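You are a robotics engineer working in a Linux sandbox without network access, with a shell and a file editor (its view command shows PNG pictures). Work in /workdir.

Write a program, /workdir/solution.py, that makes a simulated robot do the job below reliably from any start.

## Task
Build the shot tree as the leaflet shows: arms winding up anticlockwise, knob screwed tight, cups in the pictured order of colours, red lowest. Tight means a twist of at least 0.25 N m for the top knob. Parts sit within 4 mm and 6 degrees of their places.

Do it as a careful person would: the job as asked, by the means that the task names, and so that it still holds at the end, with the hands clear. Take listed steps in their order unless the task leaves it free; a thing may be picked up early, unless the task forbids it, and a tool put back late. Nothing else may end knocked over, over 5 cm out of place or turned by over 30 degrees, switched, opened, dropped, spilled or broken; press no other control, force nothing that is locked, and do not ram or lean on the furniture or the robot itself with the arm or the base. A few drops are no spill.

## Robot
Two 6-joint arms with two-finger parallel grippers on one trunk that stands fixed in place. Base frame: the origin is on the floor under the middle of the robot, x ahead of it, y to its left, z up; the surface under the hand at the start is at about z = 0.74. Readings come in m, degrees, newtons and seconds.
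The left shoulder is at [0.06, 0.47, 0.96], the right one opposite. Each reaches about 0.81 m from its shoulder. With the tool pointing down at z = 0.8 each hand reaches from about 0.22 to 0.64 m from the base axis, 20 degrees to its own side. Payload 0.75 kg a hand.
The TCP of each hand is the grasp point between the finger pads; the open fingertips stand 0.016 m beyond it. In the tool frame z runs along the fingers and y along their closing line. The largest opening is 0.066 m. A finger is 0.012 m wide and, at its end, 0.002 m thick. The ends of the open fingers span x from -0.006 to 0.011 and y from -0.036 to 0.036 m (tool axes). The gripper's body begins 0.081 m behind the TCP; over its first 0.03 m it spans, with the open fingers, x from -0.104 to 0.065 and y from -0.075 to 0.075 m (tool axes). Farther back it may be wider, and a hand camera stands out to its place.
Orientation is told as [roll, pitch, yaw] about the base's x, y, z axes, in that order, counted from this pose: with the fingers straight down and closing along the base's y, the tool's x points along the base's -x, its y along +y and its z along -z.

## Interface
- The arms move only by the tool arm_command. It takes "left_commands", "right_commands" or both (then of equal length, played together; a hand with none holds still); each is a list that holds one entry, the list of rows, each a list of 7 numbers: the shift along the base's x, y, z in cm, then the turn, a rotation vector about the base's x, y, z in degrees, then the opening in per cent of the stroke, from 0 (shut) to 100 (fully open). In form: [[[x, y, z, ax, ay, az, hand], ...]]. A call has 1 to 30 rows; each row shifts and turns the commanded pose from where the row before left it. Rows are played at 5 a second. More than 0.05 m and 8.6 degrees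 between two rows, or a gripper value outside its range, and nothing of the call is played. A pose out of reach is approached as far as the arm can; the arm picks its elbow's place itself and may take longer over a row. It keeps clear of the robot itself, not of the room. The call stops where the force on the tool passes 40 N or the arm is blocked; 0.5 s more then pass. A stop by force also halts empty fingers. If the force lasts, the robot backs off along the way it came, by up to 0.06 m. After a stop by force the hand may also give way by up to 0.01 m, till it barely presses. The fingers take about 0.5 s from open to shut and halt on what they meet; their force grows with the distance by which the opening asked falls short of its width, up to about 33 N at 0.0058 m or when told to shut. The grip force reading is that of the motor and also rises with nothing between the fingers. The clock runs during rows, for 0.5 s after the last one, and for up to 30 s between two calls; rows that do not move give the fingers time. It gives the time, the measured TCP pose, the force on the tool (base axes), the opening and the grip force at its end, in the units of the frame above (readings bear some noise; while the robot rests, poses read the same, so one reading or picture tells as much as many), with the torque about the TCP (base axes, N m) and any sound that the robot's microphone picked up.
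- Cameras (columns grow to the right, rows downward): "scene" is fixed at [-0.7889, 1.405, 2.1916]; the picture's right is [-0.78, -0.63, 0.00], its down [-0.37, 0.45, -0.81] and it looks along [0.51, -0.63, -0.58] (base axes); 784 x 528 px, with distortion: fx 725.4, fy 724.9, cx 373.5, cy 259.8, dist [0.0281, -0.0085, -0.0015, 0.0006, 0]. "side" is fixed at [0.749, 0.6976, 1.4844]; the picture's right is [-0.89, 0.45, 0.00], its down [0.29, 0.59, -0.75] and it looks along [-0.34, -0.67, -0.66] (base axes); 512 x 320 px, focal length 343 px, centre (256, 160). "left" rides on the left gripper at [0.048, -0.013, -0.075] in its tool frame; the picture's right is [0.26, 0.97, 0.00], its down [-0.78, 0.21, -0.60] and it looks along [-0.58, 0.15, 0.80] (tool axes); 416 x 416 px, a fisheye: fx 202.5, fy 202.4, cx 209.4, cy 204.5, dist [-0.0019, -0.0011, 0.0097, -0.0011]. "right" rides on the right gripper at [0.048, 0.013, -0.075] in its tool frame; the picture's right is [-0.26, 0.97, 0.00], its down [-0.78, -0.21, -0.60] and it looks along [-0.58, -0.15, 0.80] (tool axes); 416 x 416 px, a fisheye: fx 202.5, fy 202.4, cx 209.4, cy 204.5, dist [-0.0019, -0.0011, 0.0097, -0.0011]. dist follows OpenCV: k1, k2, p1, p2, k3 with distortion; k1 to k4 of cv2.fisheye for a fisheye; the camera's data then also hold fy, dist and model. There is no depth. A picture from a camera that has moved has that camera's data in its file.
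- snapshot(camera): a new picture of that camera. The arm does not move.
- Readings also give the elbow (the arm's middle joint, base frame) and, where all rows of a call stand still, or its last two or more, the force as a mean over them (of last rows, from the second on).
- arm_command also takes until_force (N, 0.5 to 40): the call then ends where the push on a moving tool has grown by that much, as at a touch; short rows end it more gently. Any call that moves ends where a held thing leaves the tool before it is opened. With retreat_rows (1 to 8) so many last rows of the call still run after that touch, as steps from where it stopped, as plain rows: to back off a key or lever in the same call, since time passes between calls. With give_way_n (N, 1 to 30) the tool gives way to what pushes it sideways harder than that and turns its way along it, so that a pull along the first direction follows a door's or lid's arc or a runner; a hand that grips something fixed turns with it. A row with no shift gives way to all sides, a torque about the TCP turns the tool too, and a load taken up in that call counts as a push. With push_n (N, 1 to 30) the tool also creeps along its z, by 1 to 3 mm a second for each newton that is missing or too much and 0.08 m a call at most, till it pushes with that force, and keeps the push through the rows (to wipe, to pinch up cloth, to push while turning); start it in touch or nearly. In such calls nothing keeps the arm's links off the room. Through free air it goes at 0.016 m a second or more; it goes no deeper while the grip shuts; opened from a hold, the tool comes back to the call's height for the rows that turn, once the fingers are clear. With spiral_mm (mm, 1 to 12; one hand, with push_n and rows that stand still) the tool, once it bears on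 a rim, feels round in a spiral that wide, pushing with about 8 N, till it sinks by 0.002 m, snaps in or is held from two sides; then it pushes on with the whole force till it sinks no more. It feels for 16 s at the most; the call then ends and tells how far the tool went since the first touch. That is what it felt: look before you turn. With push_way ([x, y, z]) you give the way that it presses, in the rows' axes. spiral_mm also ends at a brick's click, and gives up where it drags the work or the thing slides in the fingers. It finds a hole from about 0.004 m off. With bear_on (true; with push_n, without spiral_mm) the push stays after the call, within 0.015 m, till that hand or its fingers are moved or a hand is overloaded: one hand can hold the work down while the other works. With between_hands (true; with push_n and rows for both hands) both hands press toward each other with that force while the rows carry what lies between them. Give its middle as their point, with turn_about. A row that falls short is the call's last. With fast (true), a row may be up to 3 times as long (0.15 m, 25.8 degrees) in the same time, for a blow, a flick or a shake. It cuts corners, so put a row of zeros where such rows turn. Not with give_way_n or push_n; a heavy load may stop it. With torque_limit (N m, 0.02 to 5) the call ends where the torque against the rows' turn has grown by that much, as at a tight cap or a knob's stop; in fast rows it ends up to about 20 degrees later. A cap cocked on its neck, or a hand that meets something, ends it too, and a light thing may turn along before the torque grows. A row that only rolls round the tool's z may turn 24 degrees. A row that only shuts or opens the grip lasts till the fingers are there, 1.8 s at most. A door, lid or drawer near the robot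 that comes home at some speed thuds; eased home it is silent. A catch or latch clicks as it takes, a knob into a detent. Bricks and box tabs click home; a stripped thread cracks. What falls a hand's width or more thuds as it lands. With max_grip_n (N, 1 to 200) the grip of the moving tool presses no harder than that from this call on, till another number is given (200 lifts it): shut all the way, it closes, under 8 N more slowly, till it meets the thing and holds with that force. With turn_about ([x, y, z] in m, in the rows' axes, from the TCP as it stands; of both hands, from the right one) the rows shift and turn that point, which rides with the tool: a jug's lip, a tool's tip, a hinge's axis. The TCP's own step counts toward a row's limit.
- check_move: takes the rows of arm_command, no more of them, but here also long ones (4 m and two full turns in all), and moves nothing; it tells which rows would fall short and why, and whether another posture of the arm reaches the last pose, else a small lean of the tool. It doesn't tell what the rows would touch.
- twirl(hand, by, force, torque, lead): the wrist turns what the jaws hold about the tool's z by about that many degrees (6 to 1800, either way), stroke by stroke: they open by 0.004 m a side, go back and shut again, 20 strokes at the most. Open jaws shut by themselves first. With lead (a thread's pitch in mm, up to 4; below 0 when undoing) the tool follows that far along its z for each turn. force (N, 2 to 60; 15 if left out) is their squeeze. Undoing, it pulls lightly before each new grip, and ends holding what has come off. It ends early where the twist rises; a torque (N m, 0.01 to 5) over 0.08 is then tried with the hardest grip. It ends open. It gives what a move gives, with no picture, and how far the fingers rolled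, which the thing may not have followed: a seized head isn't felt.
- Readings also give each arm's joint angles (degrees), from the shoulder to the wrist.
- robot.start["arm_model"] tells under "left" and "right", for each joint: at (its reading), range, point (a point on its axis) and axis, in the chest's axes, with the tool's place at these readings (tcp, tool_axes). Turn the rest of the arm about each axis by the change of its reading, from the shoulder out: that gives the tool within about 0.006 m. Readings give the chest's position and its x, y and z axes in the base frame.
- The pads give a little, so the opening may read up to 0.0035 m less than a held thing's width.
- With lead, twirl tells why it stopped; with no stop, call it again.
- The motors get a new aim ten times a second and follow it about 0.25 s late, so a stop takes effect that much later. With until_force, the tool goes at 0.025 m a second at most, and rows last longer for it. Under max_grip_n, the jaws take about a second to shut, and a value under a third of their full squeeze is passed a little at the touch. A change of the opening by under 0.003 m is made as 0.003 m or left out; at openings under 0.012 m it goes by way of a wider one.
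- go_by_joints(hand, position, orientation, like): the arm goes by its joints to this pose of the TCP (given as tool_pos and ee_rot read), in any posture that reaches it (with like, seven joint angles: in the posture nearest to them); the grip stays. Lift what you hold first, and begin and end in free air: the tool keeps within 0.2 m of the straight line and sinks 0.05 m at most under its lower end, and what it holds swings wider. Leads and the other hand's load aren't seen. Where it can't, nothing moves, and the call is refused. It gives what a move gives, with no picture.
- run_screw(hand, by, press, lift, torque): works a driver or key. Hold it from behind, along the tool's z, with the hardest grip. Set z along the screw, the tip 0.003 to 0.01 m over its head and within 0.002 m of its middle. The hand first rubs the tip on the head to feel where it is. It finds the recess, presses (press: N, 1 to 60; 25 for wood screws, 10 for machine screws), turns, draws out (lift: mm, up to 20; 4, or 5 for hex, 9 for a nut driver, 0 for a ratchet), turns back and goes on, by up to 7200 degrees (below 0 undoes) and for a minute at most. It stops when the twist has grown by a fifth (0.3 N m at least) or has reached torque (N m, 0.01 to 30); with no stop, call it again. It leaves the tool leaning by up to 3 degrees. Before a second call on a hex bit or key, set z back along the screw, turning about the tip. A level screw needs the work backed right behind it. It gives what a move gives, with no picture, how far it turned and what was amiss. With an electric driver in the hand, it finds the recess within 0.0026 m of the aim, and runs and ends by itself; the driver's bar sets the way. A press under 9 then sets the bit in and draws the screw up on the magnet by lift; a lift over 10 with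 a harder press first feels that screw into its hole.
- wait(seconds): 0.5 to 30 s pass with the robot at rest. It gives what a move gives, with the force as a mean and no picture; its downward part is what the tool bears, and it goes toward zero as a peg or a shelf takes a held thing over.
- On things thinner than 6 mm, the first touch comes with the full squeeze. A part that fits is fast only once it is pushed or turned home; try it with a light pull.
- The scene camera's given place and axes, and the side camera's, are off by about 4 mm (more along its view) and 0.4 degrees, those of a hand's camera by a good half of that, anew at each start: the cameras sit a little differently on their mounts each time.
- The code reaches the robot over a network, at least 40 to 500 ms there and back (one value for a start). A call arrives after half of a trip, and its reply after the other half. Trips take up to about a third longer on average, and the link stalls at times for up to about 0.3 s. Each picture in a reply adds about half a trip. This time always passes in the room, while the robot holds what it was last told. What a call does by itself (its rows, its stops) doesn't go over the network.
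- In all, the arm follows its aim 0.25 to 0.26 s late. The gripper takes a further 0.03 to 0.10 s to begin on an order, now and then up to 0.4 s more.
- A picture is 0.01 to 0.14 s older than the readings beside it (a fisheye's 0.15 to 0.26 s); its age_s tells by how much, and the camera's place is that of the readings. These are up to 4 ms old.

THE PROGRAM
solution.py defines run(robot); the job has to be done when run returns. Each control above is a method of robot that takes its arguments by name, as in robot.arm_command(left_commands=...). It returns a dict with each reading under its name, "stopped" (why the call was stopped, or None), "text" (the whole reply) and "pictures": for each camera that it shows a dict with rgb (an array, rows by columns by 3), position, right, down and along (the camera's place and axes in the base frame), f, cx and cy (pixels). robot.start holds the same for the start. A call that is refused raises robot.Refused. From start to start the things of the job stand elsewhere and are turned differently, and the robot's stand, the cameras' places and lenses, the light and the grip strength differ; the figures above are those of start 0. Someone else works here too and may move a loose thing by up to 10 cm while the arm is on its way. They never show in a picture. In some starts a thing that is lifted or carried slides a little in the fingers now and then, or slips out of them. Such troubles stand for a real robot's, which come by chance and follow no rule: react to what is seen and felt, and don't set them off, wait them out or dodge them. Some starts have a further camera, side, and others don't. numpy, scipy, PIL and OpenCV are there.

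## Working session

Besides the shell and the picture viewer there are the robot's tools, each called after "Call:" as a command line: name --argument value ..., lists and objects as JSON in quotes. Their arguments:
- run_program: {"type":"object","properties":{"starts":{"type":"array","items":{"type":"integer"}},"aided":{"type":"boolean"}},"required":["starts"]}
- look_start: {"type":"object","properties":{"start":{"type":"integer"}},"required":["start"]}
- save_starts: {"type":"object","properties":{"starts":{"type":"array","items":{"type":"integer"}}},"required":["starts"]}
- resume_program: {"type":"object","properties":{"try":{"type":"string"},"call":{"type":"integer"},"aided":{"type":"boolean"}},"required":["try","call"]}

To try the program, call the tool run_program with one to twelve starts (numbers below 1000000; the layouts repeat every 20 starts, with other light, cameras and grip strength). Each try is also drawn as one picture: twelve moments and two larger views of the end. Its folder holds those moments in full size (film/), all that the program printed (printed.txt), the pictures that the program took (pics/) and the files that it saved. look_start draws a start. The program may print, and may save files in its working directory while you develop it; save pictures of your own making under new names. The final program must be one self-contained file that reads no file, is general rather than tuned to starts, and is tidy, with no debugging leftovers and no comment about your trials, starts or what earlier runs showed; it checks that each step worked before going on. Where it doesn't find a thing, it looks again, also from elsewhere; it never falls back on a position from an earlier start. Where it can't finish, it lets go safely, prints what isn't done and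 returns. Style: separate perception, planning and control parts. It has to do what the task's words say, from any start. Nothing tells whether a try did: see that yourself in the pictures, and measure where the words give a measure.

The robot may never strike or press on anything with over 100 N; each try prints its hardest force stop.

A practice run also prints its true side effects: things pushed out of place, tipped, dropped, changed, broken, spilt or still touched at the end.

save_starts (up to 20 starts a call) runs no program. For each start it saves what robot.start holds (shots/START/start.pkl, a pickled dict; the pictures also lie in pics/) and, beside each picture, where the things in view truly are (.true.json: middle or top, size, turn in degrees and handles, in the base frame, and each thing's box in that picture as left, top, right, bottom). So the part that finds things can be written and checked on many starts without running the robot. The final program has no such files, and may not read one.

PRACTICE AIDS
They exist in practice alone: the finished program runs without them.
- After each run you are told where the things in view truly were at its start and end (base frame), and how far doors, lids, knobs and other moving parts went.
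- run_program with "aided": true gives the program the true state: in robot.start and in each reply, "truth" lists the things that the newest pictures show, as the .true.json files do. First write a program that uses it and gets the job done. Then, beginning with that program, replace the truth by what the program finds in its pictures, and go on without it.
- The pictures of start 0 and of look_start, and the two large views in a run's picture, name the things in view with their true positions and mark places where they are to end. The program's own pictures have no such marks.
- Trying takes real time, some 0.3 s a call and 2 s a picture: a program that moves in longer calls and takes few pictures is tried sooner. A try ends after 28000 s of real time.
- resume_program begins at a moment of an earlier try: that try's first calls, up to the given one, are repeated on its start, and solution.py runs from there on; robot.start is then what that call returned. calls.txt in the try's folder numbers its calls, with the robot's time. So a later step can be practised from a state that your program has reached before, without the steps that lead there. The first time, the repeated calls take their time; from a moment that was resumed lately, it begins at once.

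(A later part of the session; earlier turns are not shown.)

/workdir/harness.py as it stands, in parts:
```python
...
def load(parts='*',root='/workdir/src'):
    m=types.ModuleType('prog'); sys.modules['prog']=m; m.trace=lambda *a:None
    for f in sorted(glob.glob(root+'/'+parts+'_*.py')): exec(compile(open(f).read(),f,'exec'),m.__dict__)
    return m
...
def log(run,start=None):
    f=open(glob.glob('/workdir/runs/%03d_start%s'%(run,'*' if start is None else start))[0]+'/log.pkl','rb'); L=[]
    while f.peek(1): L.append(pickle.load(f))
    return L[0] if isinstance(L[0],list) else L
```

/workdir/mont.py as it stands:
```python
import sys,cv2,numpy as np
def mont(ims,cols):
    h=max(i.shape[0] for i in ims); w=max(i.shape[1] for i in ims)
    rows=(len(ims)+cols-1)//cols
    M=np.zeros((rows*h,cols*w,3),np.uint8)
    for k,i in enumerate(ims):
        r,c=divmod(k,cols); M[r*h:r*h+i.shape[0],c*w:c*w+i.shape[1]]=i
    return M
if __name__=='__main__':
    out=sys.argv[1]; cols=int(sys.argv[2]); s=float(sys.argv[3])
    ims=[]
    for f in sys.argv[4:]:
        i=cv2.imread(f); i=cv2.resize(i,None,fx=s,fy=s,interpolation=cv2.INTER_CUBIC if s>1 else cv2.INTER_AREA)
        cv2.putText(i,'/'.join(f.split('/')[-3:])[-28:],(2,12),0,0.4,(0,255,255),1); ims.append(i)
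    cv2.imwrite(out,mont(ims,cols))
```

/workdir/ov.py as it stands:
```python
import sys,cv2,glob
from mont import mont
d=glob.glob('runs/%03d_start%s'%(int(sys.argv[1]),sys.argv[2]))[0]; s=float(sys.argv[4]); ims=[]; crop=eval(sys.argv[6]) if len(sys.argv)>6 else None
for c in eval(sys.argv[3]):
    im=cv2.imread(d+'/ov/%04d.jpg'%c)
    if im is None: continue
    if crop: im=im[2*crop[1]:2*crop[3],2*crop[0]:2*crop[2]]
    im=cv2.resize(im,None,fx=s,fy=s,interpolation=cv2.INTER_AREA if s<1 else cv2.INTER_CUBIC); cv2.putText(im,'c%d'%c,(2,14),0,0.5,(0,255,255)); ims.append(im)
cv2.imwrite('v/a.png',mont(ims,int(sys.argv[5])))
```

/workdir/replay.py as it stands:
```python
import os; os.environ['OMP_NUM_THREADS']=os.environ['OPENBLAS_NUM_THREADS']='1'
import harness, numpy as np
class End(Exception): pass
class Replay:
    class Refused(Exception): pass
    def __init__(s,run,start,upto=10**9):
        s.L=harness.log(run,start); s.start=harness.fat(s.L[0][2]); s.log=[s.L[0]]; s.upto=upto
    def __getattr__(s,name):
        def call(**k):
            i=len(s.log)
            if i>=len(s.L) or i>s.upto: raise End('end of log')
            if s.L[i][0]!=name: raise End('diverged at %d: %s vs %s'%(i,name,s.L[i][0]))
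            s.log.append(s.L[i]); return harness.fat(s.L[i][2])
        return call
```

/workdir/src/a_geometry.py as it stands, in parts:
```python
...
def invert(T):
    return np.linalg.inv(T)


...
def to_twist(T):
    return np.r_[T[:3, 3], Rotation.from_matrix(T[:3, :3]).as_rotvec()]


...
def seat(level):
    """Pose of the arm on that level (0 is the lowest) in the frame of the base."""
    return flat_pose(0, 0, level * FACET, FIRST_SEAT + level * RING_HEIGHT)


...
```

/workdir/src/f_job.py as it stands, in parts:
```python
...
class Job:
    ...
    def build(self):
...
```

View /workdir/v/a.png

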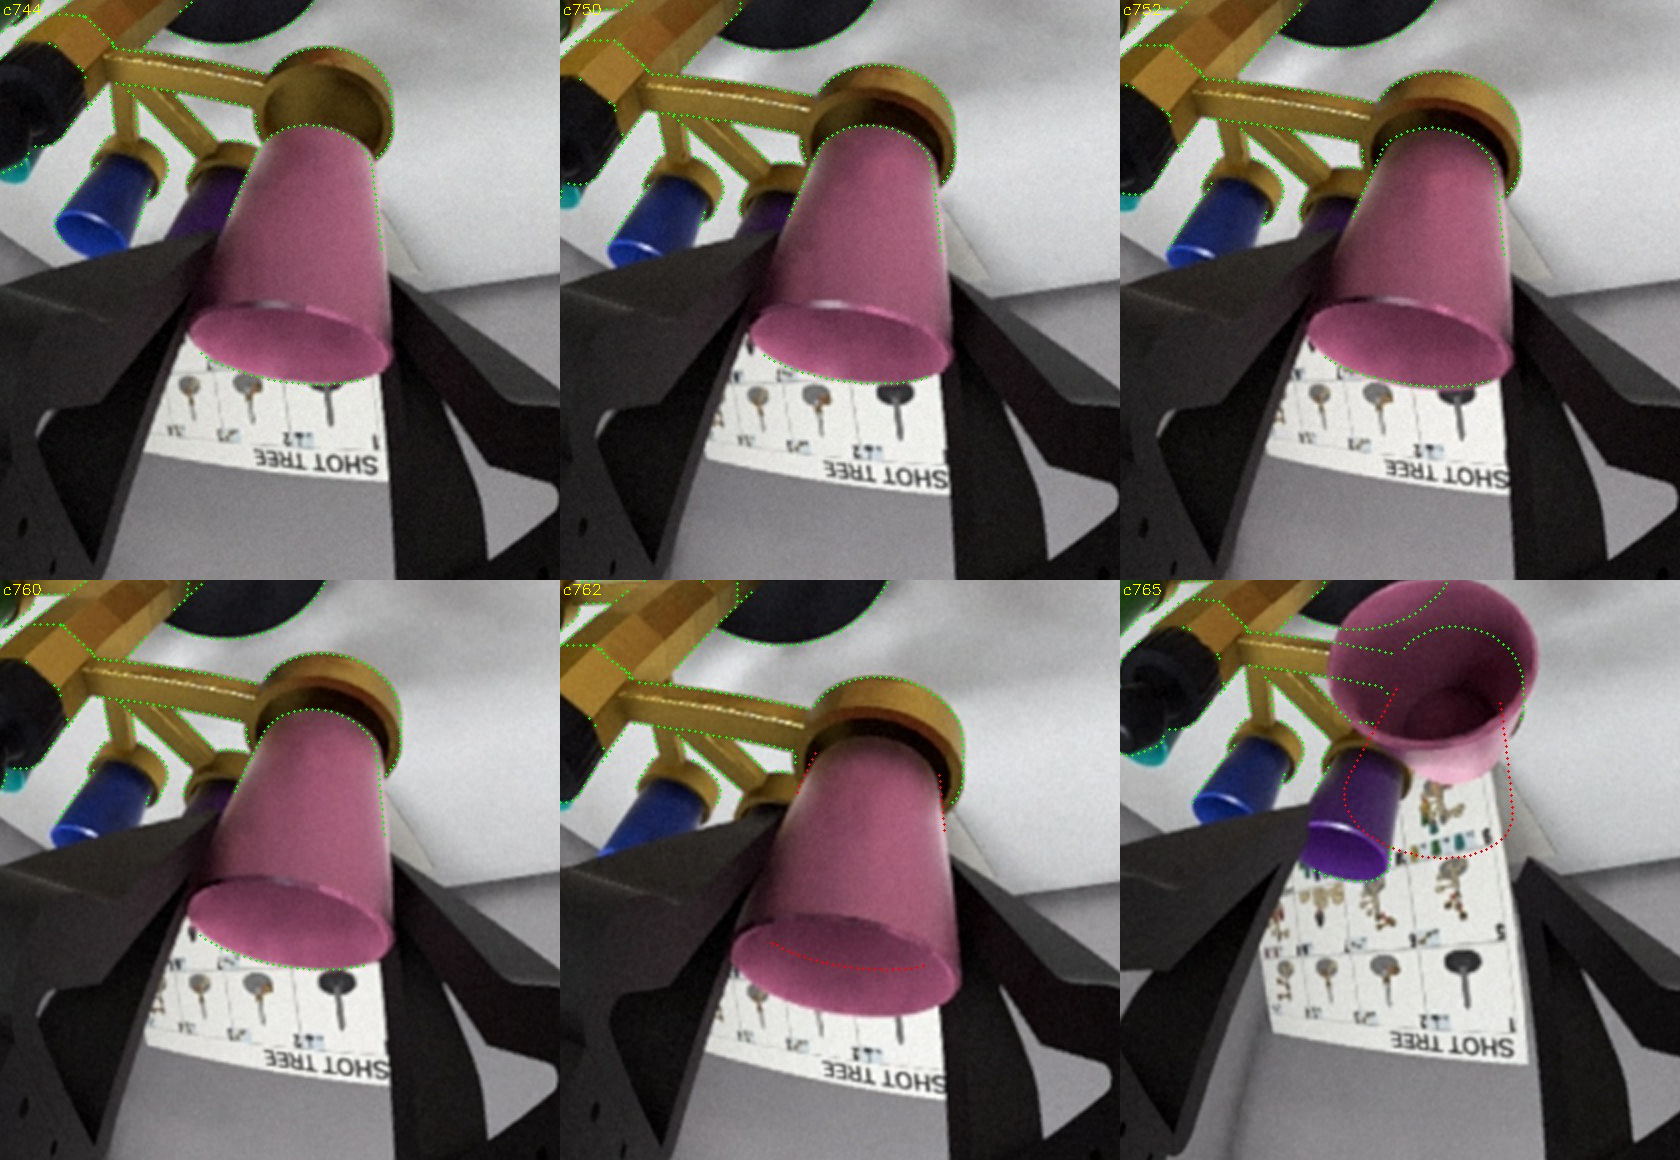

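```bash
cd /workdir && ls runs/029_start202 runs/029_start202/film | head -40; cat runs/029_start202/printed.txt | tail -5; grep -h "cup in?\|cup set" runs/029_start*/out.txt | awk '{printf "%s | ", $0; if ($3=="set") print ""}' | cut -c1-260
```

```text
runs/029_start202:
calls.txt
film
film.png
log.pkl
out.txt
ov
pics
printed.txt
solution.py

runs/029_start202/film:
00_0s.png
01_62s.png
02_111s.png
03_182s.png
04_255s.png
05_406s.png
06_556s.png
07_818s.png
08_958s.png
09_1181s.png
10_1380s.png
11_1702s.png
Setback: no way to take the pink cup to its place
Setback: no way to take the pink cup to its place
Setback: no way to take the pink cup to its place
Not done: pink cup in its dish
calls 786 real 3363 cpu 193
c581 cup in? [-0.51 -1.02  0.05] 0.2354 | c584 cup set [-0.74 -0.11 -0.27] 0.668 | 
c602 cup in? [-2.59  0.32  0.07] 0.4345 | c605 cup set [-0.67 -1.03 -0.16] 1.1064 | 
c625 cup in? [-0.14  0.45 -0.27] 0.1655 | c628 cup set [ 0.69 -0.23  0.09] 0.6713 | 
c649 cup in? [-1.28 -0.32  1.28] 0.3932 | c652 cup set [-1.2  -0.42  0.51] 1.097 | 
c668 cup in? [-1.65  0.51  1.44] 0.1812 | c671 cup set [-1.   -0.86  0.3 ] 0.756 | 
c714 cup in? [-0.1   0.03  0.24] 0.426 | c717 cup set [ 0.08 -0.8   0.03] 0.3186 | 
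c731 cup in? [1.29 0.2  1.78] 0.1805 | c734 cup set [ 0.47 -0.91  0.32] 0.5302 | 
c752 cup in? [-0.95 -1.98 11.95] 1.2746 | c762 cup in? [-0.77 -1.81  0.47] 0.6009 | c765 cup set [0. 0. 0.] 0.0 | 
c437 cup in? [ 0.59  0.11 -0.02] 0.2208 | c440 cup set [ 1.    0.98 -0.38] 0.8683 | 
c457 cup in? [ 0.06  1.   -0.51] 0.3319 | c460 cup set [ 0.75 -0.79 -0.57] 0.3781 | 
c476 cup in? [ 0.11 -0.85  0.57] 0.1216 | c479 cup set [ 0.2  -0.79  0.1 ] 0.2825 | 
c494 cup in? [0.18 0.78 1.06] 0.2453 | c497 cup set [0.31 0.37 0.3 ] 0.5003 | 
c515 cup in? [-1.38  0.09  0.94] 0.2782 | c518 cup set [-1.16 -0.65  0.05] 1.315 | 
c557 cup in? [-1.27  0.17  1.5 ] 0.4755 | c560 cup set [-0.6  -0.23  0.99] 1.876 | 
c575 cup in? [-0.05  0.77  0.74] 0.2702 | c578 cup set [-0.4  -0.33  0.02] 0.6718 | 
c592 cup in? [-0.91 -1.48  2.22] 0.6626 | c595 cup set [-0.66  0.45  0.96] 1.3288 | 
c461 cup in? [-0.07 -0.34  0.48] 0.239 | c464 cup set [ 0.08 -0.33  0.1 ] 1.1408 | 
c479 cup in? [-0.68 -0.3   0.98] 0.4306 | c482 cup set [-0.67  0.07  0.42] 0.5489 | 
c501 cup in? [-0.75  0.43  1.77] 0.1328 | c504 cup set [-0.5  -0.13  0.61] 1.0468 | 
c540 cup in? [-1.51  1.04  0.41] 2.6682 | c543 cup set [-0.05 -0.6   0.25] 0.6492 | 
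c561 cup in? [ 0.89 -0.34  2.47] 0.1492 | c564 cup set [ 0.49 -0.27  0.29] 0.3646 | 
c578 cup in? [-1.2  -1.07  1.32] 1.5848 | c581 cup set [-0.4  -0.45  0.93] 0.7009 | 
c599 cup in? [ 0.7  -0.94  2.1 ] 0.5009 | c602 cup set [0.22 0.47 0.4 ] 1.0125 | 
c622 cup in? [-0.69 -0.3   3.9 ] 0.8206 | c625 cup set [-0.13  0.54  1.51] 2.1094 | 
c476 cup in? [0.42 0.55 1.58] 0.3487 | c479 cup set [ 1.31 -0.43 -0.14] 0.6749 | 
c493 cup in? [-0.55 -0.04  0.65] 0.5465 | c496 cup set [ 0.06 -1.01  0.05] 0.8976 | 
c513 cup in? [-0.9   0.26  0.94] 0.2261 | c516 cup set [-0.63  0.12  0.44] 0.068 | 
c551 cup in? [-0.64  0.96  0.85] 0.4498 | c554 cup set [0.22 0.48 0.35] 1.1469 | 
c570 cup in? [0.03 1.1  0.66] 0.4165 | c573 cup set [-0.88 -0.01  0.02] 1.0646 | 
c607 cup in? [0.87 1.23 2.06] 0.2764 | c610 cup set [-0.21 -0.18  0.8 ] 1.0853 | 
c628 cup in? [ 0.75 -1.34  3.1 ] 0.0621 | c631 cup set [-0.36 -1.15 -0.59] 0.8343 | 
c645 cup in? [-1.47  0.01  2.27] 0.5427 | c648 cup set [-0.8  -0.51  1.19] 1.091 | 
c565 cup in? [-0.51  0.13  0.59] 0.17 | c568 cup set [-0.27 -0.16  0.29] 0.9679 | 
c586 cup in? [0.37 0.74 0.69] 0.3313 | c589 cup set [-0.19  0.9   0.41] 0.3074 | 
c610 cup in? [-0.86  1.03  1.1 ] 0.4302 | c613 cup set [-0.74 -0.06  0.44] 0.4546 | 
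c643 cup in? [-1.56  0.21  1.22] 0.447 | c646 cup set [-0.05  0.4   0.53] 1.0439 | 
c664 cup in? [-0.66  0.08  2.47] 0.1688 | c667 cup set [-0.04  0.39  0.36] 0.2828 | 
c683 cup in? [ 0.4  -0.91  1.88] 0.6989 | c686 cup set [-0.06  0.07  0.77] 0.6431 | 
c701 cup in? [ 1.57 -1.51  0.11] 0.353 | c704 cup set [0.68 0.14 0.56] 0.6659 | 
c722 cup in? [-0.8   2.4   5.59] 3.0723 | c728 cup in? [-1.36  1.76  5.93] 0.6125 | c736 cup in? [-0.36  2.01  5.07] 6.8814 | c748 cup in? [-2.17 -0.36 11.35] 8.3796 | c775 cup in? [0.02 1.39 6.25] 5.3004 | c783 cup in? [-1.19  0.04  5.9 ] 0.5143 | c787 cup in
c478 cup in? [ 0.04 -0.35  1.74] 0.2366 | c481 cup set [0.12 0.33 0.17] 0.9951 | 
c497 cup in? [-1.3   0.73 -1.02] 0.3426 | c500 cup set [-0.46 -0.82 -0.25] 1.048 | 
c519 cup in? [-0.3  -1.05  0.59] 0.3806 | c522 cup set [ 0.25 -1.09  0.3 ] 1.1196 | 
c536 cup in? [-0.8   0.92  3.65] 0.2567 | c539 cup set [-0.1   0.79  0.56] 0.9628 | 
c557 cup in? [-0.17  0.89  1.67] 0.2929 | c560 cup set [0.23 0.01 0.76] 1.1084 | 
c594 cup in? [-0.19  0.8   1.44] 0.4147 | c597 cup set [-0.68  0.14  0.46] 0.7225 | 
c614 cup in? [-0.7   0.85  1.15] 0.2676 | c617 cup set [-0.31  0.79  0.02] 0.5144 | 
c634 cup in? [-0.76 -1.59  3.84] 0.5617 | c637 cup set [-2.27  0.03  1.18] 1.4485 | 
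c619 cup in? [ 1.73 -0.44  0.38] 0.1464 | c622 cup set [ 1.14  0.09 -0.07] 1.4115 | 
c641 cup in? [-0.59  1.38  0.12] 0.3999 | c644 cup set [-0.01  0.49  0.13] 1.0389 | 
c659 cup in? [0.68 0.14 1.57] 0.6762 | c662 cup set [0.12 0.87 0.19] 0.9281 | 
c685 cup in? [-0.43 -0.5   0.94] 0.2592 | c688 cup set [-0.4  -0.52  0.17] 0.976 | 
c706 cup in? [-2.3  -0.08 -0.77] 0.2069 | c709 cup set [-0.64 -0.29  0.62] 1.2297 | 
c750 cup in? [0.49 0.07 0.95] 0.2933 | c753 cup set [ 0.53 -0.89  0.23] 0.1884 | 
c778 cup in? [ 0.59 -0.33  0.64] 0.3598 | c781 cup set [ 0.22 -0.84 -0.17] 0.6936 | 
c796 cup in? [-0.57 -0.42  3.09] 0.3216 | c799 cup set [-1.43 -0.15  0.91] 0.8942 | 
c600 cup in? [-0.06 -1.65 -0.15] 0.2857 | c603 cup set [ 0.85 -0.91 -0.28] 0.7183 | 
c618 cup in? [-0.07  0.89  1.03] 0.4144 | c621 cup set [0.08 0.34 0.54] 0.4647 | 
c638 cup in? [-0.61  0.54  1.58] 0.033 | c641 cup set [-0.75 -0.92  0.2 ] 0.1804 | 
c676 cup in? [-1.68  2.07  5.25] 0.8728 | c680 cup in? [-1.65  1.43  1.51] 0.3214 | c683 cup set [ 0.24 -0.77  0.5 ] 0.5353 | 
c703 cup in? [-0.31  2.04  0.43] 0.4141 | c706 cup set [ 0.04 -0.31  0.33] 1.2771 | 
c742 cup in? [1.02 0.2  1.36] 0.808 | c745 cup set [ 0.94 -0.75  0.26] 0.5933 | 
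c773 cup in? [ 0.11  0.09 -0.06] 0.1881 | c776 cup set [-0.43  0.68 -0.41] 0.8533 | 
c798 cup in? [ 0.48 -1.56  5.39] 4.1052 | c804 cup in? [-2.34 -0.77  1.83] 0.5783 | c807 cup set [-0.28 -0.23  1.24] 1.9045 | 
c498 cup in? [-0.49 -0.31  1.32] 0.2246 | c501 cup set [ 0.68 -1.   -0.21] 0.9849 | 
c518 cup in? [-0.04 -0.09  0.65] 0.195 | c521 cup set [ 0.8  -0.62 -0.06] 0.3464 | 
c538 cup in? [-1.2  -0.21  0.16] 0.1502 | c541 cup set [-0.5   0.13  0.31] 1.1164 | 
c574 cup in? [-0.11  0.86  0.54] 0.1369 | c577 cup set [0.01 0.42 0.47] 0.7119 | 
c591 cup in? [0.21 0.54 1.52] 0.2087 | c594 cup set [0.43 0.23 0.63] 1.2824 | 
c627 cup in? [ 0.05  0.1  -2.34] 0.0638 | c630 cup set [ 0.13 -0.63  0.62] 0.7924 | 
c647 cup in? [ 0.04 -0.16  2.58] 0.1839 | c650 cup set [-1.98  0.25 -0.58] 1.0396 | 
c666 cup in? [-0.93 -0.65  2.02] 0.5876 | c669 cup set [0.1  0.83 0.88] 1.1547 | 
```

```bash
cd /workdir && awk '/===== pink/{f=1} f' runs/029_start208/out.txt | cut -c1-200 | grep -v "align\|travel" | head -130
```

```text
c705 ===== pink cup in its dish
c705 reach pink cup left tilt 40 below az -105 cost 0.4
   look c708 arm:0.71/0.80/18 tre:0.34/0.88/2 n 9
   path c709 l at [382.67 130.91  49.97] err [0.13 0.35 0.36] [-0.07 -0.25 -0.14] F [ 0.1 -1.2 -0.1] T [ 0.05  0.01 -0.01] w 59.3
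   look c710 arm:0.16/0.50/0 tre:0.22/0.91/0 n 10
   grip 0.0421 0.043
   path c712 l at [382.1  131.49 102.59] err [-0.63  0.1  -2.43] [ 0.06  0.33 -0.02] F [ 0.4 -1.  -0.7] T [ 0.02 -0.07  0.  ] w 42.1
   look c713 arm:0.61/0.90/15 tre:0.27/0.96/3 pin*:0.69/0.92/2 n 5
   look c716 arm:0.25/0.57/0 tre:0.20/1.00/2 pin*:0.69/0.72/3 n 11
   path c717 l at [392.79  65.25 249.61] err [ 0.93 -0.05  1.4 ] [-0.01 -0.15  0.2 ] F [-1.2  3.4 -1.8] T [-0.13 -0.02 -0.07] w 42.1
   look c718 arm:0.27/0.52/0 tre:0.19/1.00/1 pin*:0.70/0.77/3 n 12
   path c719 l at [391.9   64.06 250.23] err [ 0.38 -0.96  1.88] [-0.28  0.19  0.04] F [ 3.3 -3.6  1.5] T [0.02 0.05 0.07] w 42.1
   look c720 arm:0.28/0.43/0 tre:0.19/1.00/1 pin*:0.70/0.83/2 n 12
   path c721 l at [389.82  61.3  237.37] err [-1.69 -2.74  5.05] [-0.36 -0.47 -0.49] F [-3.1  0.5  2.7] T [-0.03 -0.01 -0.08] w 41.9
   look c722 arm:0.29/0.27/0 tre:0.17/1.00/0 pin*:0.48/0.88/0 n 10
c722 cup in? [-0.8   2.4   5.59] 3.0723
   path c723 l at [391.63  64.48 244.22] err [-0.83 -1.66 -2.99] [ 0.27 -0.14 -0.37] F [ 1.9 -4.7  1.5] T [0.06 0.03 0.05] w 41.9
   look c724 arm:0.15/0.50/0 arm:0.28/0.39/0 tre:0.19/1.00/1 pin*:0.69/0.69/2 n 12
   path c725 l at [391.27  66.33 245.51] err [-0.72  0.65 -1.74] [ 0.25  0.16 -0.04] F [-1.8  3.  -2.1] T [-0.11 -0.05 -0.11] w 41.9
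   look c726 arm:0.15/0.38/0 arm:0.29/0.42/0 tre:0.19/1.00/2 pin*:0.69/0.79/3 n 13
   path c727 l at [391.29  62.76 237.83] err [-0.44 -1.63  6.43] [-0.67 -0.3  -0.03] F [-0.9 -2.6  4.5] T [0.   0.04 0.01] w 41.6
   look c728 arm:0.17/0.50/0 arm:0.28/0.35/0 tre:0.19/1.00/1 pin*:0.46/0.81/8 n 12
c728 cup in? [-1.36  1.76  5.93] 0.6125
   path c729 l at [392.67  65.66 246.42] err [ 0.59  0.45 -0.7 ] [0.05 0.1  0.11] F [-0.1 -1.1  0.1] T [0.   0.   0.05] w 41.6
   look c730 arm:0.29/0.56/0 tre:0.19/1.00/1 pin*:0.69/0.84/5 n 12
   path c731 l at [393.05  66.38 249.62] err [1.33 1.79 2.64] [-0.05 -0.07  0.44] F [-0.7  2.4 -1.1] T [-0.02  0.06  0.02] w 41.6
   look c732 arm:0.29/0.58/0 tre:0.19/1.00/1 pin*:0.68/0.89/2 n 12
   path c733 l at [392.33  63.78 248.77] err [ 0.74 -0.41  1.9 ] [-0.38 -0.32 -0.13] F [-1.2  0.9  0. ] T [-0.07  0.   -0.06] w 41.6
   look c734 arm:0.29/0.50/0 tre:0.19/1.00/1 pin*:0.68/0.82/0 n 12
   path c735 l at [389.88  61.47 235.7 ] err [-1.93 -1.99  4.82] [-0.11 -0.34 -0.46] F [-1.8  4.5 -0.8] T [-0.1  -0.05 -0.09] w 41.6
   look c736 arm:0.17/0.53/0 arm:0.28/0.32/0 tre:0.20/1.00/0 pin*:0.46/0.91/1 n 12
c736 cup in? [-0.36  2.01  5.07] 6.8814
   path c737 l at [393.71  66.54 244.54] err [-0.83 -1.66 -1.55] [ 0.17 -0.01 -0.02] F [ 3.5 -4.4  1.7] T [0.12 0.   0.09] w 41.6
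   look c738 arm:0.23/0.38/0 tre:0.25/1.00/2 pin*:0.67/0.70/3 n 12
   path c739 l at [393.25  67.45 244.49] err [-1.31 -0.39 -1.62] [ 0.14  0.25 -0.21] F [ 0.6 -1.  -0.2] T [0.03 0.05 0.03] w 41.6
   look c740 arm:0.24/0.50/0 arm:0.30/0.54/0 tre:0.25/1.00/2 pin*:0.67/0.71/1 n 14
   path c741 l at [394.56  68.12 247.27] err [0.31 0.76 1.18] [-0.13 -0.05  0.23] F [-0.4  0.2 -1. ] T [-0.06  0.01 -0.04] w 41.6
   look c742 arm:0.20/0.30/0 tre:0.24/1.00/1 pin*:0.67/0.76/3 n 12
   path c743 l at [394.19  68.24 246.88] err [0.43 1.51 0.64] [ 0.04  0.02 -0.17] F [-1.1  2.9 -1.1] T [-0.01 -0.06 -0.03] w 41.6
   look c744 arm:0.21/0.48/0 arm:0.31/0.54/0 tre:0.23/1.00/2 pin*:0.66/0.80/5 n 12
   path c745 l at [393.82  66.68 247.04] err [0.51 0.62 0.75] [-0.04 -0.01  0.26] F [-2.   3.4 -1.5] T [-0.08 -0.06 -0.07] w 41.6
   look c746 arm:0.20/0.45/0 tre:0.24/1.00/1 pin*:0.67/0.83/2 n 12
   path c747 l at [392.25  62.62 235.13] err [-1.05 -2.24  4.83] [-0.59 -0.54 -0.47] F [-1.9  0.3  1.2] T [-0.13 -0.05 -0.07] w 40.6
   look c748 arm:0.23/0.56/0 arm:0.29/0.48/0 arm:0.41/0.58/1 tre:0.23/1.00/2 pin*:0.42/0.83/6 n 14
c748 cup in? [-2.17 -0.36 11.35] 8.3796
   path c749 l at [392.59  62.35 266.29] err [ 0.46 -0.26 -3.99] [ 0.28  0.02 -0.19] F [ 2.1 -2.8 -0.6] T [0.05 0.05 0.05] w 40.6
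c749 TROUBLE the pink cup does not go into its dish
Setback: the pink cup does not go into its dish
   path c750 l at [392.2   62.44 305.62] err [-0.39  0.09 -0.67] [ 0.02  0.14 -0.2 ] F [ 0.4 -0.8 -1. ] T [0.05 0.01 0.02] w 40.6
   look c751 pin*:0.60/0.88/4 n 11
c751 put down pink cup left [0.35 0.11 0.  ]
   look c752 pin*:0.59/0.92/0 n 11
   look c754 tre:0.25/1.00/3 pin*:0.60/0.93/2 n 5
   path c755 l at [347.64 105.39  46.54] err [-0.42  1.02 -0.77] [0.14 0.14 0.06] F [-0.2  2.7 -0.5] T [-0.1  -0.03 -0.07] w 40.6
   look c756 tre:0.16/0.82/2 pin*:0.60/0.87/2 n 3
   path c757 l at [348.26 103.77  43.75] err [ 0.16 -0.43  1.48] [-0.03 -0.08  0.01] F [-0.2  0.5 -0.3] T [-0.04  0.02 -0.05] w 40.6
   path c759 l at [349.17 103.81  98.09] err [ 0.91  0.14 -0.76] [ 0.16 -0.15  0.05] F [ 1.2 -1.7 -0.1] T [0.08 0.05 0.07] w 57.7
   look c760 tre:0.20/0.98/2 n 5
c760 ===== pink cup in its dish
c760 reach pink cup left tilt 40 below az -135 cost 0.4
   look c762 arm:0.45/1.00/29 tre:0.24/0.98/3 n 9
   path c763 l at [345.41 105.4   50.9 ] err [-0.77  1.11  1.17] [-0.01  0.28  0.18] F [-0.2  2.  -0.4] T [-0.09  0.07 -0.08] w 60.6
   look c764 tre:0.17/0.78/0 n 8
   grip 0.0424 0.043
   path c766 l at [346.6  105.03 104.54] err [ 1.15 -0.36 -1.42] [-0.04 -0.21  0.2 ] F [ 0.5 -2.1 -1. ] T [0.05 0.03 0.05] w 42.4
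   look c767 arm:0.17/0.15/0 arm:0.25/1.00/25 tre:0.22/0.98/2 pin*:0.69/0.86/1 n 9
   look c769 arm:0.33/0.57/0 arm:0.24/0.35/0 arm:0.39/0.51/0 pin*:0.70/0.86/5 n 13
   path c770 l at [390.21  67.   249.72] err [ 0.5  -1.18  1.44] [-0.13 -0.02  0.19] F [ 1.4 -1.3  0.9] T [ 0.09 -0.01  0.07] w 42.4
   look c771 arm:0.29/0.45/0 arm:0.22/0.25/0 kno:0.28/0.50/0 tre:0.17/1.00/0 pin*:0.70/0.90/2 n 14
   path c772 l at [389.25  68.17 246.55] err [-0.06 -0.15 -1.54] [-0.1   0.17 -0.09] F [ 1.  -0.8 -0.1] T [-0.06  0.08 -0.03] w 42.4
   look c773 arm:0.31/0.48/0 arm:0.22/0.25/0 tre:0.17/1.00/1 pin*:0.71/0.90/1 n 14
   path c774 l at [387.98  66.1  236.98] err [-1.3  -1.66  4.96] [-0.28 -0.38 -0.36] F [-1.6 -0.5  1.9] T [ 0.09 -0.03  0.09] w 42.4
   look c775 arm:0.31/0.48/0 arm:0.23/0.33/0 tre:0.24/1.00/1 pin*:0.46/0.86/1 n 12
c775 cup in? [0.02 1.39 6.25] 5.3004
   path c776 l at [391.72  68.46 243.86] err [-1.07 -0.67 -2.29] [ 0.36 -0.07 -0.23] F [ 1.4 -1.6 -1.1] T [0.1  0.04 0.09] w 42.1
   look c777 arm:0.30/0.48/0 arm:0.21/0.21/0 gre:0.37/0.44/0 tre:0.20/1.00/1 pin*:0.68/0.90/4 n 14
   path c778 l at [391.03  68.56 247.85] err [1.07 0.1  1.17] [-0.28 -0.27  0.18] F [ 0.3 -0.6 -0.2] T [-0.03  0.02 -0.06] w 42.1
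   look c779 arm:0.29/0.45/0 arm:0.21/0.21/0 gre:0.37/0.50/0 tre:0.17/1.00/1 pin*:0.68/0.93/1 n 14
   path c780 l at [389.81  68.27 246.99] err [-0.01 -0.21  0.12] [-0.04  0.05 -0.09] F [ 0.1 -0.3 -0.8] T [-0.09 -0.02 -0.04] w 42.1
   look c781 arm:0.29/0.40/0 arm:0.41/0.51/0 arm:0.22/0.25/0 gre:0.37/0.56/0 tre:0.18/1.00/0 pin*:0.68/0.93/0 n 14
   path c782 l at [390.42  67.1  237.75] err [ 0.38 -0.75  6.78] [-0.17 -0.58 -0.46] F [-0.6 -0.9  7. ] T [ 0.21 -0.12  0.14] w 42.1
   look c783 arm:0.29/0.40/0 arm:0.23/0.33/0 tre:0.20/1.00/2 pin*:0.47/0.88/3 n 13
c783 cup in? [-1.19  0.04  5.9 ] 0.5143
   path c784 l at [389.81  68.76 245.29] err [-0.03  0.51 -1.72] [ 0.15  0.24 -0.09] F [-0.9 -0.5 -1.3] T [ 0.01  0.01 -0.03] w 42.1
   look c785 arm:0.31/0.43/0 arm:0.22/0.30/0 gre:0.37/0.56/0 tre:0.19/1.00/1 pin*:0.68/0.90/2 n 13
   path c786 l at [391.03  66.73 237.87] err [ 0.91 -0.93  6.96] [-0.22 -0.67 -0.28] F [-1. -1.  7.] T [0.29 0.01 0.19] w 42.1
   look c787 arm:0.29/0.40/0 arm:0.23/0.29/0 tre:0.20/1.00/1 pin*:0.47/0.79/2 n 12
c787 cup in? [-1.55 -0.42  5.92] 0.5601
   path c788 l at [388.82  68.78 246.18] err [-1.16  0.7  -0.81] [ 0.28  0.11 -0.23] F [-0.6  0.3 -1. ] T [-0.02  0.05  0.  ] w 42.1
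   look c789 arm:0.29/0.40/0 arm:0.42/0.57/0 arm:0.23/0.25/0 tre:0.20/1.00/2 pin*:0.67/0.83/1 n 14
   path c790 l at [390.56  67.78 247.97] err [ 0.38 -0.37  0.96] [-0.13 -0.24  0.22] F [-0.2 -1.4 -0.9] T [ 0.02 -0.01  0.  ] w 42.1
   look c791 arm:0.29/0.45/0 arm:0.21/0.26/0 tre:0.17/1.00/1 pin*:0.68/0.85/1 n 14
   path c792 l at [391.97  67.02 237.8 ] err [ 1.54 -0.63  6.78] [-0.06 -0.63 -0.13] F [-1.5  0.8  5.9] T [ 0.15 -0.12  0.06] w 42.1
   look c793 arm:0.29/0.40/0 arm:0.23/0.24/0 tre:0.19/1.00/0 pin*:0.47/0.81/1 n 13
c793 cup in? [-2.04 -0.98  5.83] 0.5169
   path c794 l at [392.37  66.24 271.02] err [ 0.45 -0.72 -1.74] [ 0.16  0.14 -0.03] F [-0.1  1.4 -1.3] T [-0.06 -0.04 -0.06] w 42.1
c794 TROUBLE the pink cup does not go into its dish
Setback: the pink cup does not go into its dish
   path c795 l at [392.51  65.97 310.18] err [ 0.14 -0.27 -0.84] [ 0.14  0.04 -0.03] F [-0.8  0.6 -2. ] T [-0.06 -0.07 -0.05] w 42.1
   look c796 arm:0.23/0.50/1 arm:0.29/0.48/0 arm:0.27/0.45/0 pin*:0.69/0.80/3 n 12
c796 put down pink cup left [0.35 0.11 0.  ]
   look c797 arm:0.22/0.47/0 arm:0.28/0.45/0 arm:0.27/0.41/0 pin*:0.70/0.76/0 n 12
   look c799 tre:0.26/0.98/2 pin*:0.70/0.62/10 n 7
   path c800 l at [344.01 102.36  55.34] err [ 0.4  -0.64  1.8 ] [-0.52 -0.17  0.1 ] F [-0.8  0.6 -0.9] T [-0.09  0.05 -0.04] w 42.1
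   look c801 tre:0.22/0.74/2 pin*:0.69/0.88/5 n 4
   path c802 l at [344.08 102.41  49.77] err [ 0.27 -0.48  1.3 ] [-0.12 -0.19 -0.27] F [-0.5  1.   0.5] T [-0.1   0.04 -0.1 ] w 42.1
   path c804 l at [344.91 101.99 104.18] err [ 0.51 -0.23 -0.88] [ 0.13 -0.13  0.  ] F [ 1.4 -2.   0.3] T [-0.02 -0.01  0.  ] w 59.0
   look c805 arm:0.18/0.58/0 arm:0.24/1.00/32 tre:0.27/0.98/7 n 9
c805 ===== pink cup in its dish
c805 reach pink cup left tilt 40 below az -150 cost 0.4
   look c807 tre:0.23/1.00/2 n 9
   path c808 l at [344.28 105.33  51.02] err [-1.06  1.16  1.3 ] [ 0.16  0.17 -0.11] F [-1.2  1.7 -0.3] T [-0.05  0.04 -0.05] w 59.0
   look c809 tre:0.17/0.84/1 n 8
   path c810 l at [344.74 105.23  49.78] err [-0.65  0.93  0.08] [ 0.21 -0.01  0.09] F [-0.9  1.2 -0.1] T [-0.02 -0.01 -0.04] w 59.0
   look c811 tre:0.18/0.84/1 n 8
   grip 0.0421 0.043
   path c813 l at [345.61 105.18 103.69] err [ 0.73 -0.16 -1.06] [-0.09 -0.   -0.17] F [ 0.8 -1.4 -1.4] T [-0.01  0.02  0.03] w 42.1
   look c814 arm:0.25/1.00/17 tre:0.18/1.00/2 pin*:0.70/0.85/1 n 8
   look c817 arm:0.73/0.81/19 pin*:0.69/0.96/7 n 9
   path c818 l at [402.56  71.07 246.72] err [ 1.46  0.08 -0.88] [0.17 0.2  0.04] F [ 0.7 -0.6 -0.7] T [-0.07 -0.06  0.01] w 42.1
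   look c819 arm:0.70/0.90/19 pin*:0.69/0.77/2 n 7
   path c820 l at [402.03  70.68 245.27] err [ 1.25 -0.3  -2.28] [0.07 0.21 0.02] F [ 1.4 -1.4 -1.2] T [-0.03 -0.04  0.03] w 42.1
   look c821 arm:0.71/0.90/17 pin*:0.69/0.71/1 n 7
   path c822 l at [400.92  70.62 246.52] err [ 0.3  -0.28 -1.02] [0.1  0.2  0.32] F [ 2.2 -1.5 -0.7] T [-0.03 -0.03  0.05] w 42.1
   look c823 pin*:0.69/0.77/1 n 8
   path c824 l at [400.45  70.06 235.62] err [-0.28 -0.24  4.08] [-0.24 -0.09 -0.12] F [ 0.9 -0.5  2.4] T [ 0.03  0.08 -0.02] w 42.1
   look c825 arm:0.67/0.89/16 pin*:0.45/0.96/10 n 7
c825 cup in? [-0.1  -0.19  3.06] 0.6155
   path c827 l at [400.05  70.38 271.59] err [-0.48  0.19  0.95] [-0.08  0.19 -0.02] F [-2.2  2.5 -2.9] T [-0.01 -0.01 -0.02] w 59.0
   look c828  n 9
```

```bash
cd /workdir && python3 ov.py 29 208 "[716,720,722,781,783,825]" 1.0 3 "(60,20,340,310)"
```

```text
(no output)
```

View /workdir/v/a.png

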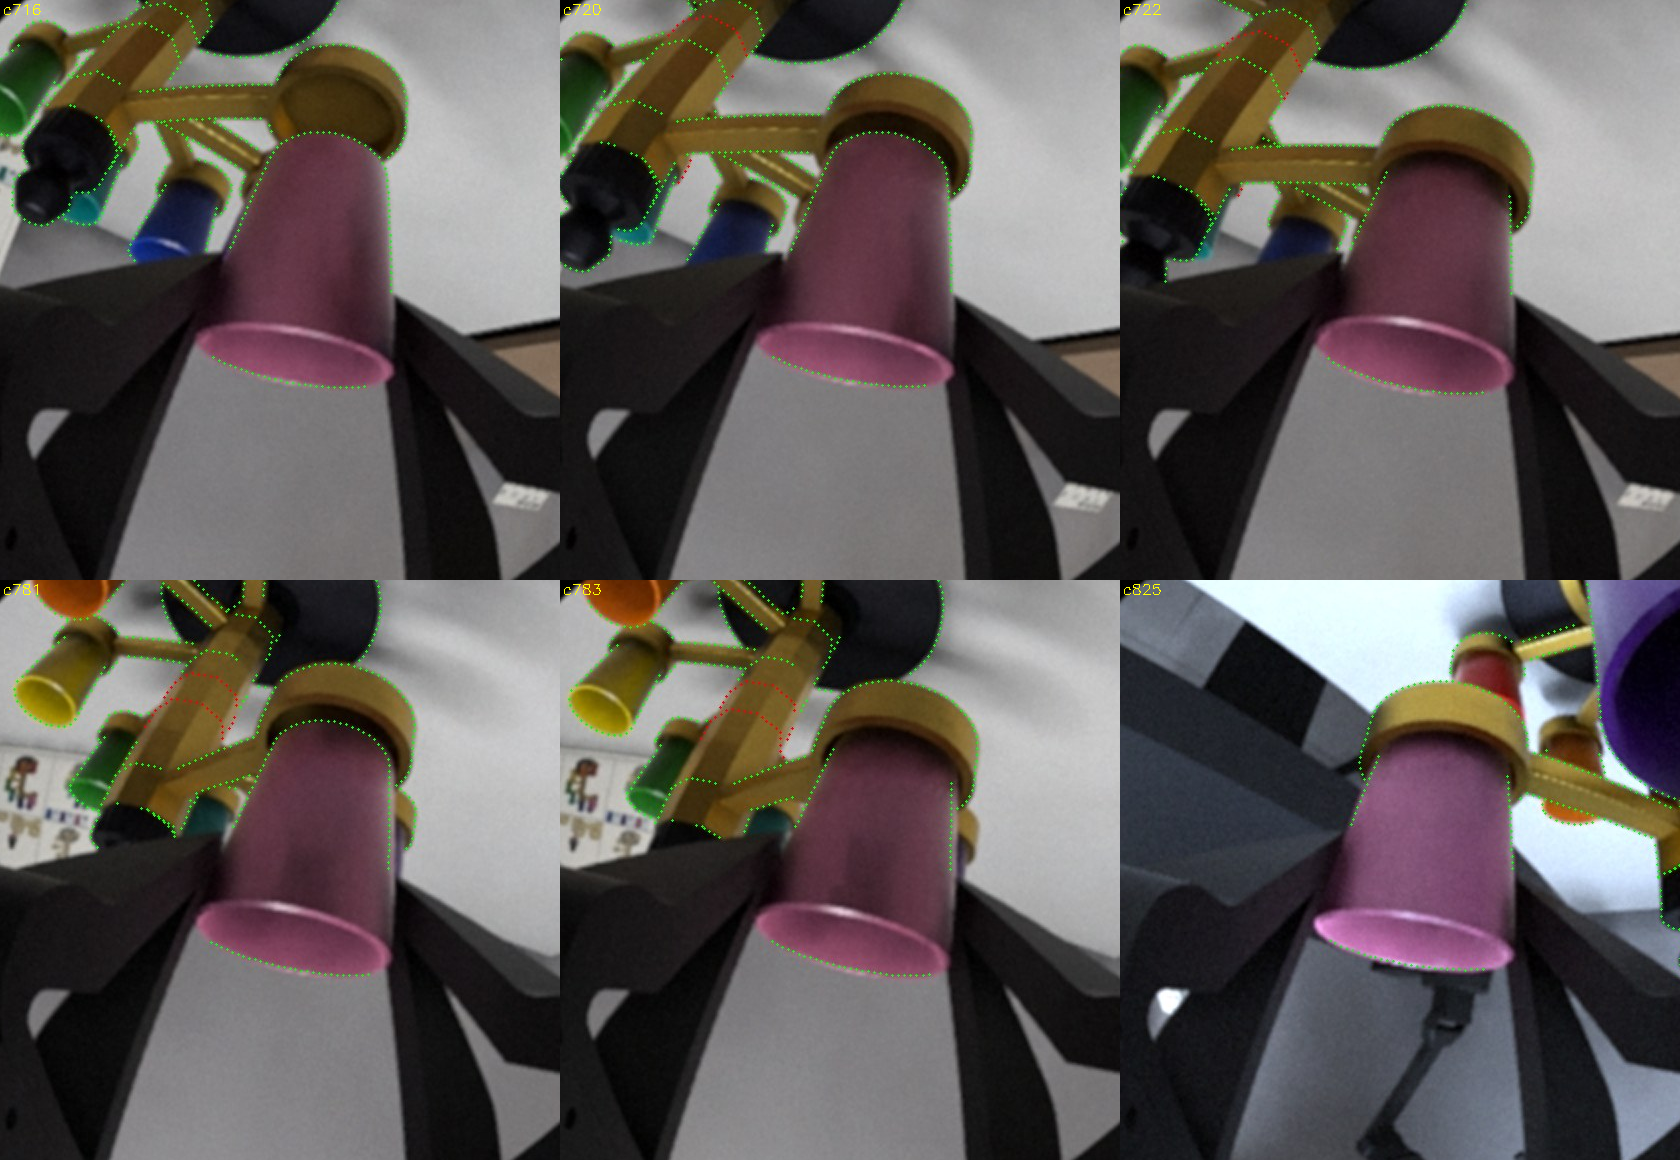

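```bash
cd /workdir && cat > r4.py <<'E'
import replay,harness,sys,numpy as np,pickle,copy
P=harness.load(); D=P.DEG
R=replay.Replay(int(sys.argv[1]),sys.argv[2]); j=P.Job(R); W=j.world
U=np.r_[[1e-3]*3,[D]*3]
snaps={}
def trace(kind,*a):
    if kind=='force': a[0].force=a[1]
    if kind=='step' and a[0]=='=====' and ('cup' in a[1] or 'knob' in a[1]):
        snaps[len(R.log)-1]=pickle.dumps(W)
        if 'pink' in a[1] or 'red' in a[1]:
            print('c',len(R.log)-1,a[1],'tree',P.to_twist(j.tree.local)/U)
            for k,b in enumerate(j.stack):
                print('  ',k,P.to_twist(P.invert(P.seat(k))@b.local)/U,'sd',np.sqrt(np.diag(W.doubt[b.slot,b.slot]))/U)
            print('   knob',j.knob.local[:3,3]*1000)
            for s in P.SIDES: print('  ',s,'mount',W.calibration[s][P.MOUNT]/U)
P.trace=trace
try: j.build()
except replay.End as e: print(e)
pickle.dump(snaps,open('v/snaps_%s_%s.pkl'%tuple(sys.argv[1:3]),'wb'))
E
(time python3 r4.py 29 202 > v/r202.txt 2>&1) 2>&1 | grep real & python3 r4.py 29 208 > v/r208.txt 2>&1; wait; head -26 v/r202.txt; head -26 v/r208.txt
```

```text
real	0m58.102s
Setback: cannot get the fingers round the arm
c 562 red cup in its dish tree [474.75  -8.2    0.72  -0.09  -0.11  90.59]
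   0 [-0.58 -0.41  0.68 -0.01 -0.   -0.58] sd [0.08 0.09 0.18 0.18 0.11 0.72]
   1 [-0.22 -0.75  0.23 -0.69  0.79 -0.74] sd [0.08 0.09 0.21 0.27 0.16 0.72]
   2 [-0.26 -0.32  0.03  0.    0.43  0.32] sd [0.11 0.1  0.21 0.25 0.16 1.96]
   3 [-0.58  0.1   0.82  0.62  1.36  1.22] sd [0.07 0.07 0.16 0.18 0.13 0.73]
   4 [ 0.08  0.18  0.05 -1.51  1.05  0.04] sd [0.06 0.07 0.1  0.1  0.06 0.72]
   5 [-0.01 -0.11 -0.05 -1.17  1.15 -0.88] sd [0.07 0.07 0.1  0.09 0.05 0.72]
   6 [-0.05  0.03 -0.25  0.06  1.02 -1.25] sd [0.11 0.09 0.15 0.15 0.09 0.88]
   7 [-0.3   0.17  1.34  1.18  2.71 -1.49] sd [0.09 0.08 0.09 0.06 0.05 0.72]
   knob [ -0.29   0.71 201.77]
   right mount [-1.12 -3.12  1.07 -0.2   0.15  0.02]
   left mount [ 1.   -1.14  0.03 -0.16  0.03  0.12]
c 734 pink cup in its dish tree [474.93  -7.99   0.78  -0.07  -0.1   90.55]
   0 [-0.27 -0.52  0.11  0.12 -0.03 -0.46] sd [0.06 0.08 0.13 0.15 0.08 0.66]
   1 [-0.26 -0.67  0.17 -0.23  0.38  0.11] sd [0.06 0.07 0.12 0.15 0.08 0.66]
   2 [-0.35 -0.23  0.01 -0.03  0.22 -0.23] sd [0.08 0.09 0.17 0.16 0.11 0.66]
   3 [-0.58  0.13  0.21  0.34  0.64 -0.09] sd [0.06 0.06 0.11 0.13 0.08 0.66]
   4 [ 0.05  0.11  0.08 -1.51  0.96  0.02] sd [0.06 0.06 0.09 0.09 0.06 0.66]
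   5 [-0.07 -0.16  0.08 -1.14  1.1  -0.52] sd [0.06 0.06 0.09 0.08 0.05 0.66]
   6 [-0.11 -0.01 -0.3   0.    0.81 -0.72] sd [0.09 0.08 0.11 0.11 0.07 0.66]
   7 [-0.3   0.19  1.35  1.17  2.56 -0.62] sd [0.08 0.08 0.08 0.06 0.05 0.71]
   knob [  0.04  -0.18 201.83]
   right mount [-1.21 -2.96  0.9  -0.16  0.17  0.01]
   left mount [ 1.01 -1.15  0.   -0.17  0.02  0.14]
c 784 pink cup in its dish tree [474.86  -7.89   0.75  -0.06  -0.1   90.52]
Setback: no free way for the right arm
c 547 red cup in its dish tree [462.26  -7.81   0.76  -0.03  -0.16 179.77]
   0 [ 0.02 -0.47  0.03  0.63  0.42 -0.1 ] sd [0.08 0.1  0.13 0.19 0.1  0.76]
   1 [-0.46 -0.76  0.1  -0.49  0.59 -0.85] sd [0.08 0.08 0.12 0.16 0.1  0.78]
   2 [-0.35 -0.21 -0.2  -0.2   0.4   0.06] sd [0.08 0.08 0.14 0.11 0.09 1.9 ]
   3 [-0.46  0.42  0.1   0.08  0.89 -0.68] sd [0.06 0.07 0.11 0.19 0.09 0.76]
   4 [-0.15  0.26  0.11 -0.98  0.94 -0.79] sd [0.06 0.08 0.09 0.1  0.06 0.76]
   5 [-0.09  0.41  0.44 -0.32  1.36 -2.07] sd [0.07 0.06 0.1  0.09 0.05 0.75]
   6 [-0.33  0.29  0.57  0.93  1.04 -0.28] sd [0.12 0.09 0.13 0.19 0.11 1.9 ]
   7 [ 0.18  0.22  0.98  0.95  2.68 -2.7 ] sd [0.09 0.09 0.09 0.08 0.06 0.76]
   knob [  0.15   1.02 201.78]
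   right mount [-1.1  -1.34 -2.74  0.06  0.08 -0.09]
   left mount [-0.18  2.67  1.28  0.01  0.05  0.11]
c 705 pink cup in its dish tree [462.88  -8.73   0.75  -0.02  -0.16 179.69]
   0 [-0.   -0.5   0.04  0.45  0.37 -0.12] sd [0.06 0.08 0.12 0.16 0.08 0.67]
   1 [-0.47 -0.59  0.14 -0.52  0.46 -0.31] sd [0.06 0.06 0.09 0.13 0.07 0.67]
   2 [-0.29 -0.23 -0.16 -0.22  0.35 -0.57] sd [0.06 0.07 0.09 0.1  0.07 0.67]
   3 [-0.37  0.39 -0.04 -0.03  0.53 -1.26] sd [0.05 0.06 0.08 0.14 0.06 0.67]
   4 [-0.19  0.13  0.29 -0.95  0.91 -1.01] sd [0.06 0.07 0.08 0.09 0.05 0.66]
   5 [-0.09  0.37  0.44 -0.33  1.25 -2.39] sd [0.06 0.06 0.08 0.09 0.05 0.66]
   6 [-0.18  0.28  0.31  0.87  0.83 -2.34] sd [0.08 0.08 0.09 0.14 0.08 0.66]
   7 [ 0.04  0.33  1.09  0.92  2.62 -3.89] sd [0.08 0.08 0.08 0.07 0.05 0.67]
   knob [  0.18   0.73 201.61]
   right mount [-1.25 -1.27 -2.66  0.1   0.1  -0.08]
   left mount [-0.25  2.69  1.4   0.05  0.05  0.1 ]
Setback: the pink cup does not go into its dish
```

```bash
cd /workdir && python3 - <<'E'
import harness
for s in (202,204,206,207,208,213,214,216,218):
    L=harness.log(29,s)
    print(s,[(c,r['stopped'][:70]) for c,(n,k,r) in enumerate(L) if r.get('stopped') and 'torque' not in r['stopped']][:6])
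E
grep -n "TROUBLE" runs/029_start*/out.txt | grep -v "no way to take the pink"; grep -h "threaded?\|=====" runs/029_start207/out.txt | head -32
```

```text
202 []
204 []
206 []
207 [(186, 'stopped in row 1 (left hand): the force on the tool passed its limit a')]
208 []
213 []
214 []
216 []
218 []
runs/029_start202/out.txt:305:c258 TROUBLE cannot get the fingers round the arm
runs/029_start204/out.txt:14:c45 TROUBLE the arm is not where it was
runs/029_start208/out.txt:311:c253 TROUBLE no free way for the right arm
runs/029_start208/out.txt:927:c749 TROUBLE the pink cup does not go into its dish
runs/029_start208/out.txt:989:c794 TROUBLE the pink cup does not go into its dish
c43 ===== arm 1 on the post
c80 threaded? 0 [  0.11   0.21 188.45   0.25  -0.11  -0.18]
c83 ===== arm 2 on the post
c96 threaded? 0 [ -0.01  -0.09 189.06   0.12  -0.05  -0.04]
c99 ===== arm 3 on the post
c112 threaded? 0 [ -0.4   -0.01 187.84  -0.02  -0.07  -0.11]
c115 ===== arm 4 on the post
c130 threaded? 0 [ -0.16   0.31 187.9    0.32   0.14  -0.28]
c133 ===== arm 5 on the post
c153 threaded? 0 [ -0.04   0.43 191.89   0.68  -0.22   0.02]
c157 ===== arm 6 on the post
c177 threaded? 0 [ -0.36   0.6  189.14   4.62   4.78  -0.29]
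c187 ===== arm 7 on the post
c224 threaded? 0 [  0.08  -0.02 189.24   0.27  -0.38   0.43]
c228 ===== arm 8 on the post
c260 threaded? 0 [  0.19   0.37 190.92  -0.06  -0.37  -0.1 ]
c274 ===== knob on the stud
c291 threaded? 0 [ -0.14   0.59 212.07   0.09   0.26 -55.09]
c296 threaded? 1 [  0.31   0.83 210.54   0.16   0.09 -54.99]
c299 ===== knob tight
c460 ===== red cup in its dish
c479 ===== orange cup in its dish
c497 ===== yellow cup in its dish
c517 ===== green cup in its dish
c555 ===== teal cup in its dish
c574 ===== blue cup in its dish
c611 ===== purple cup in its dish
c631 ===== pink cup in its dish
```

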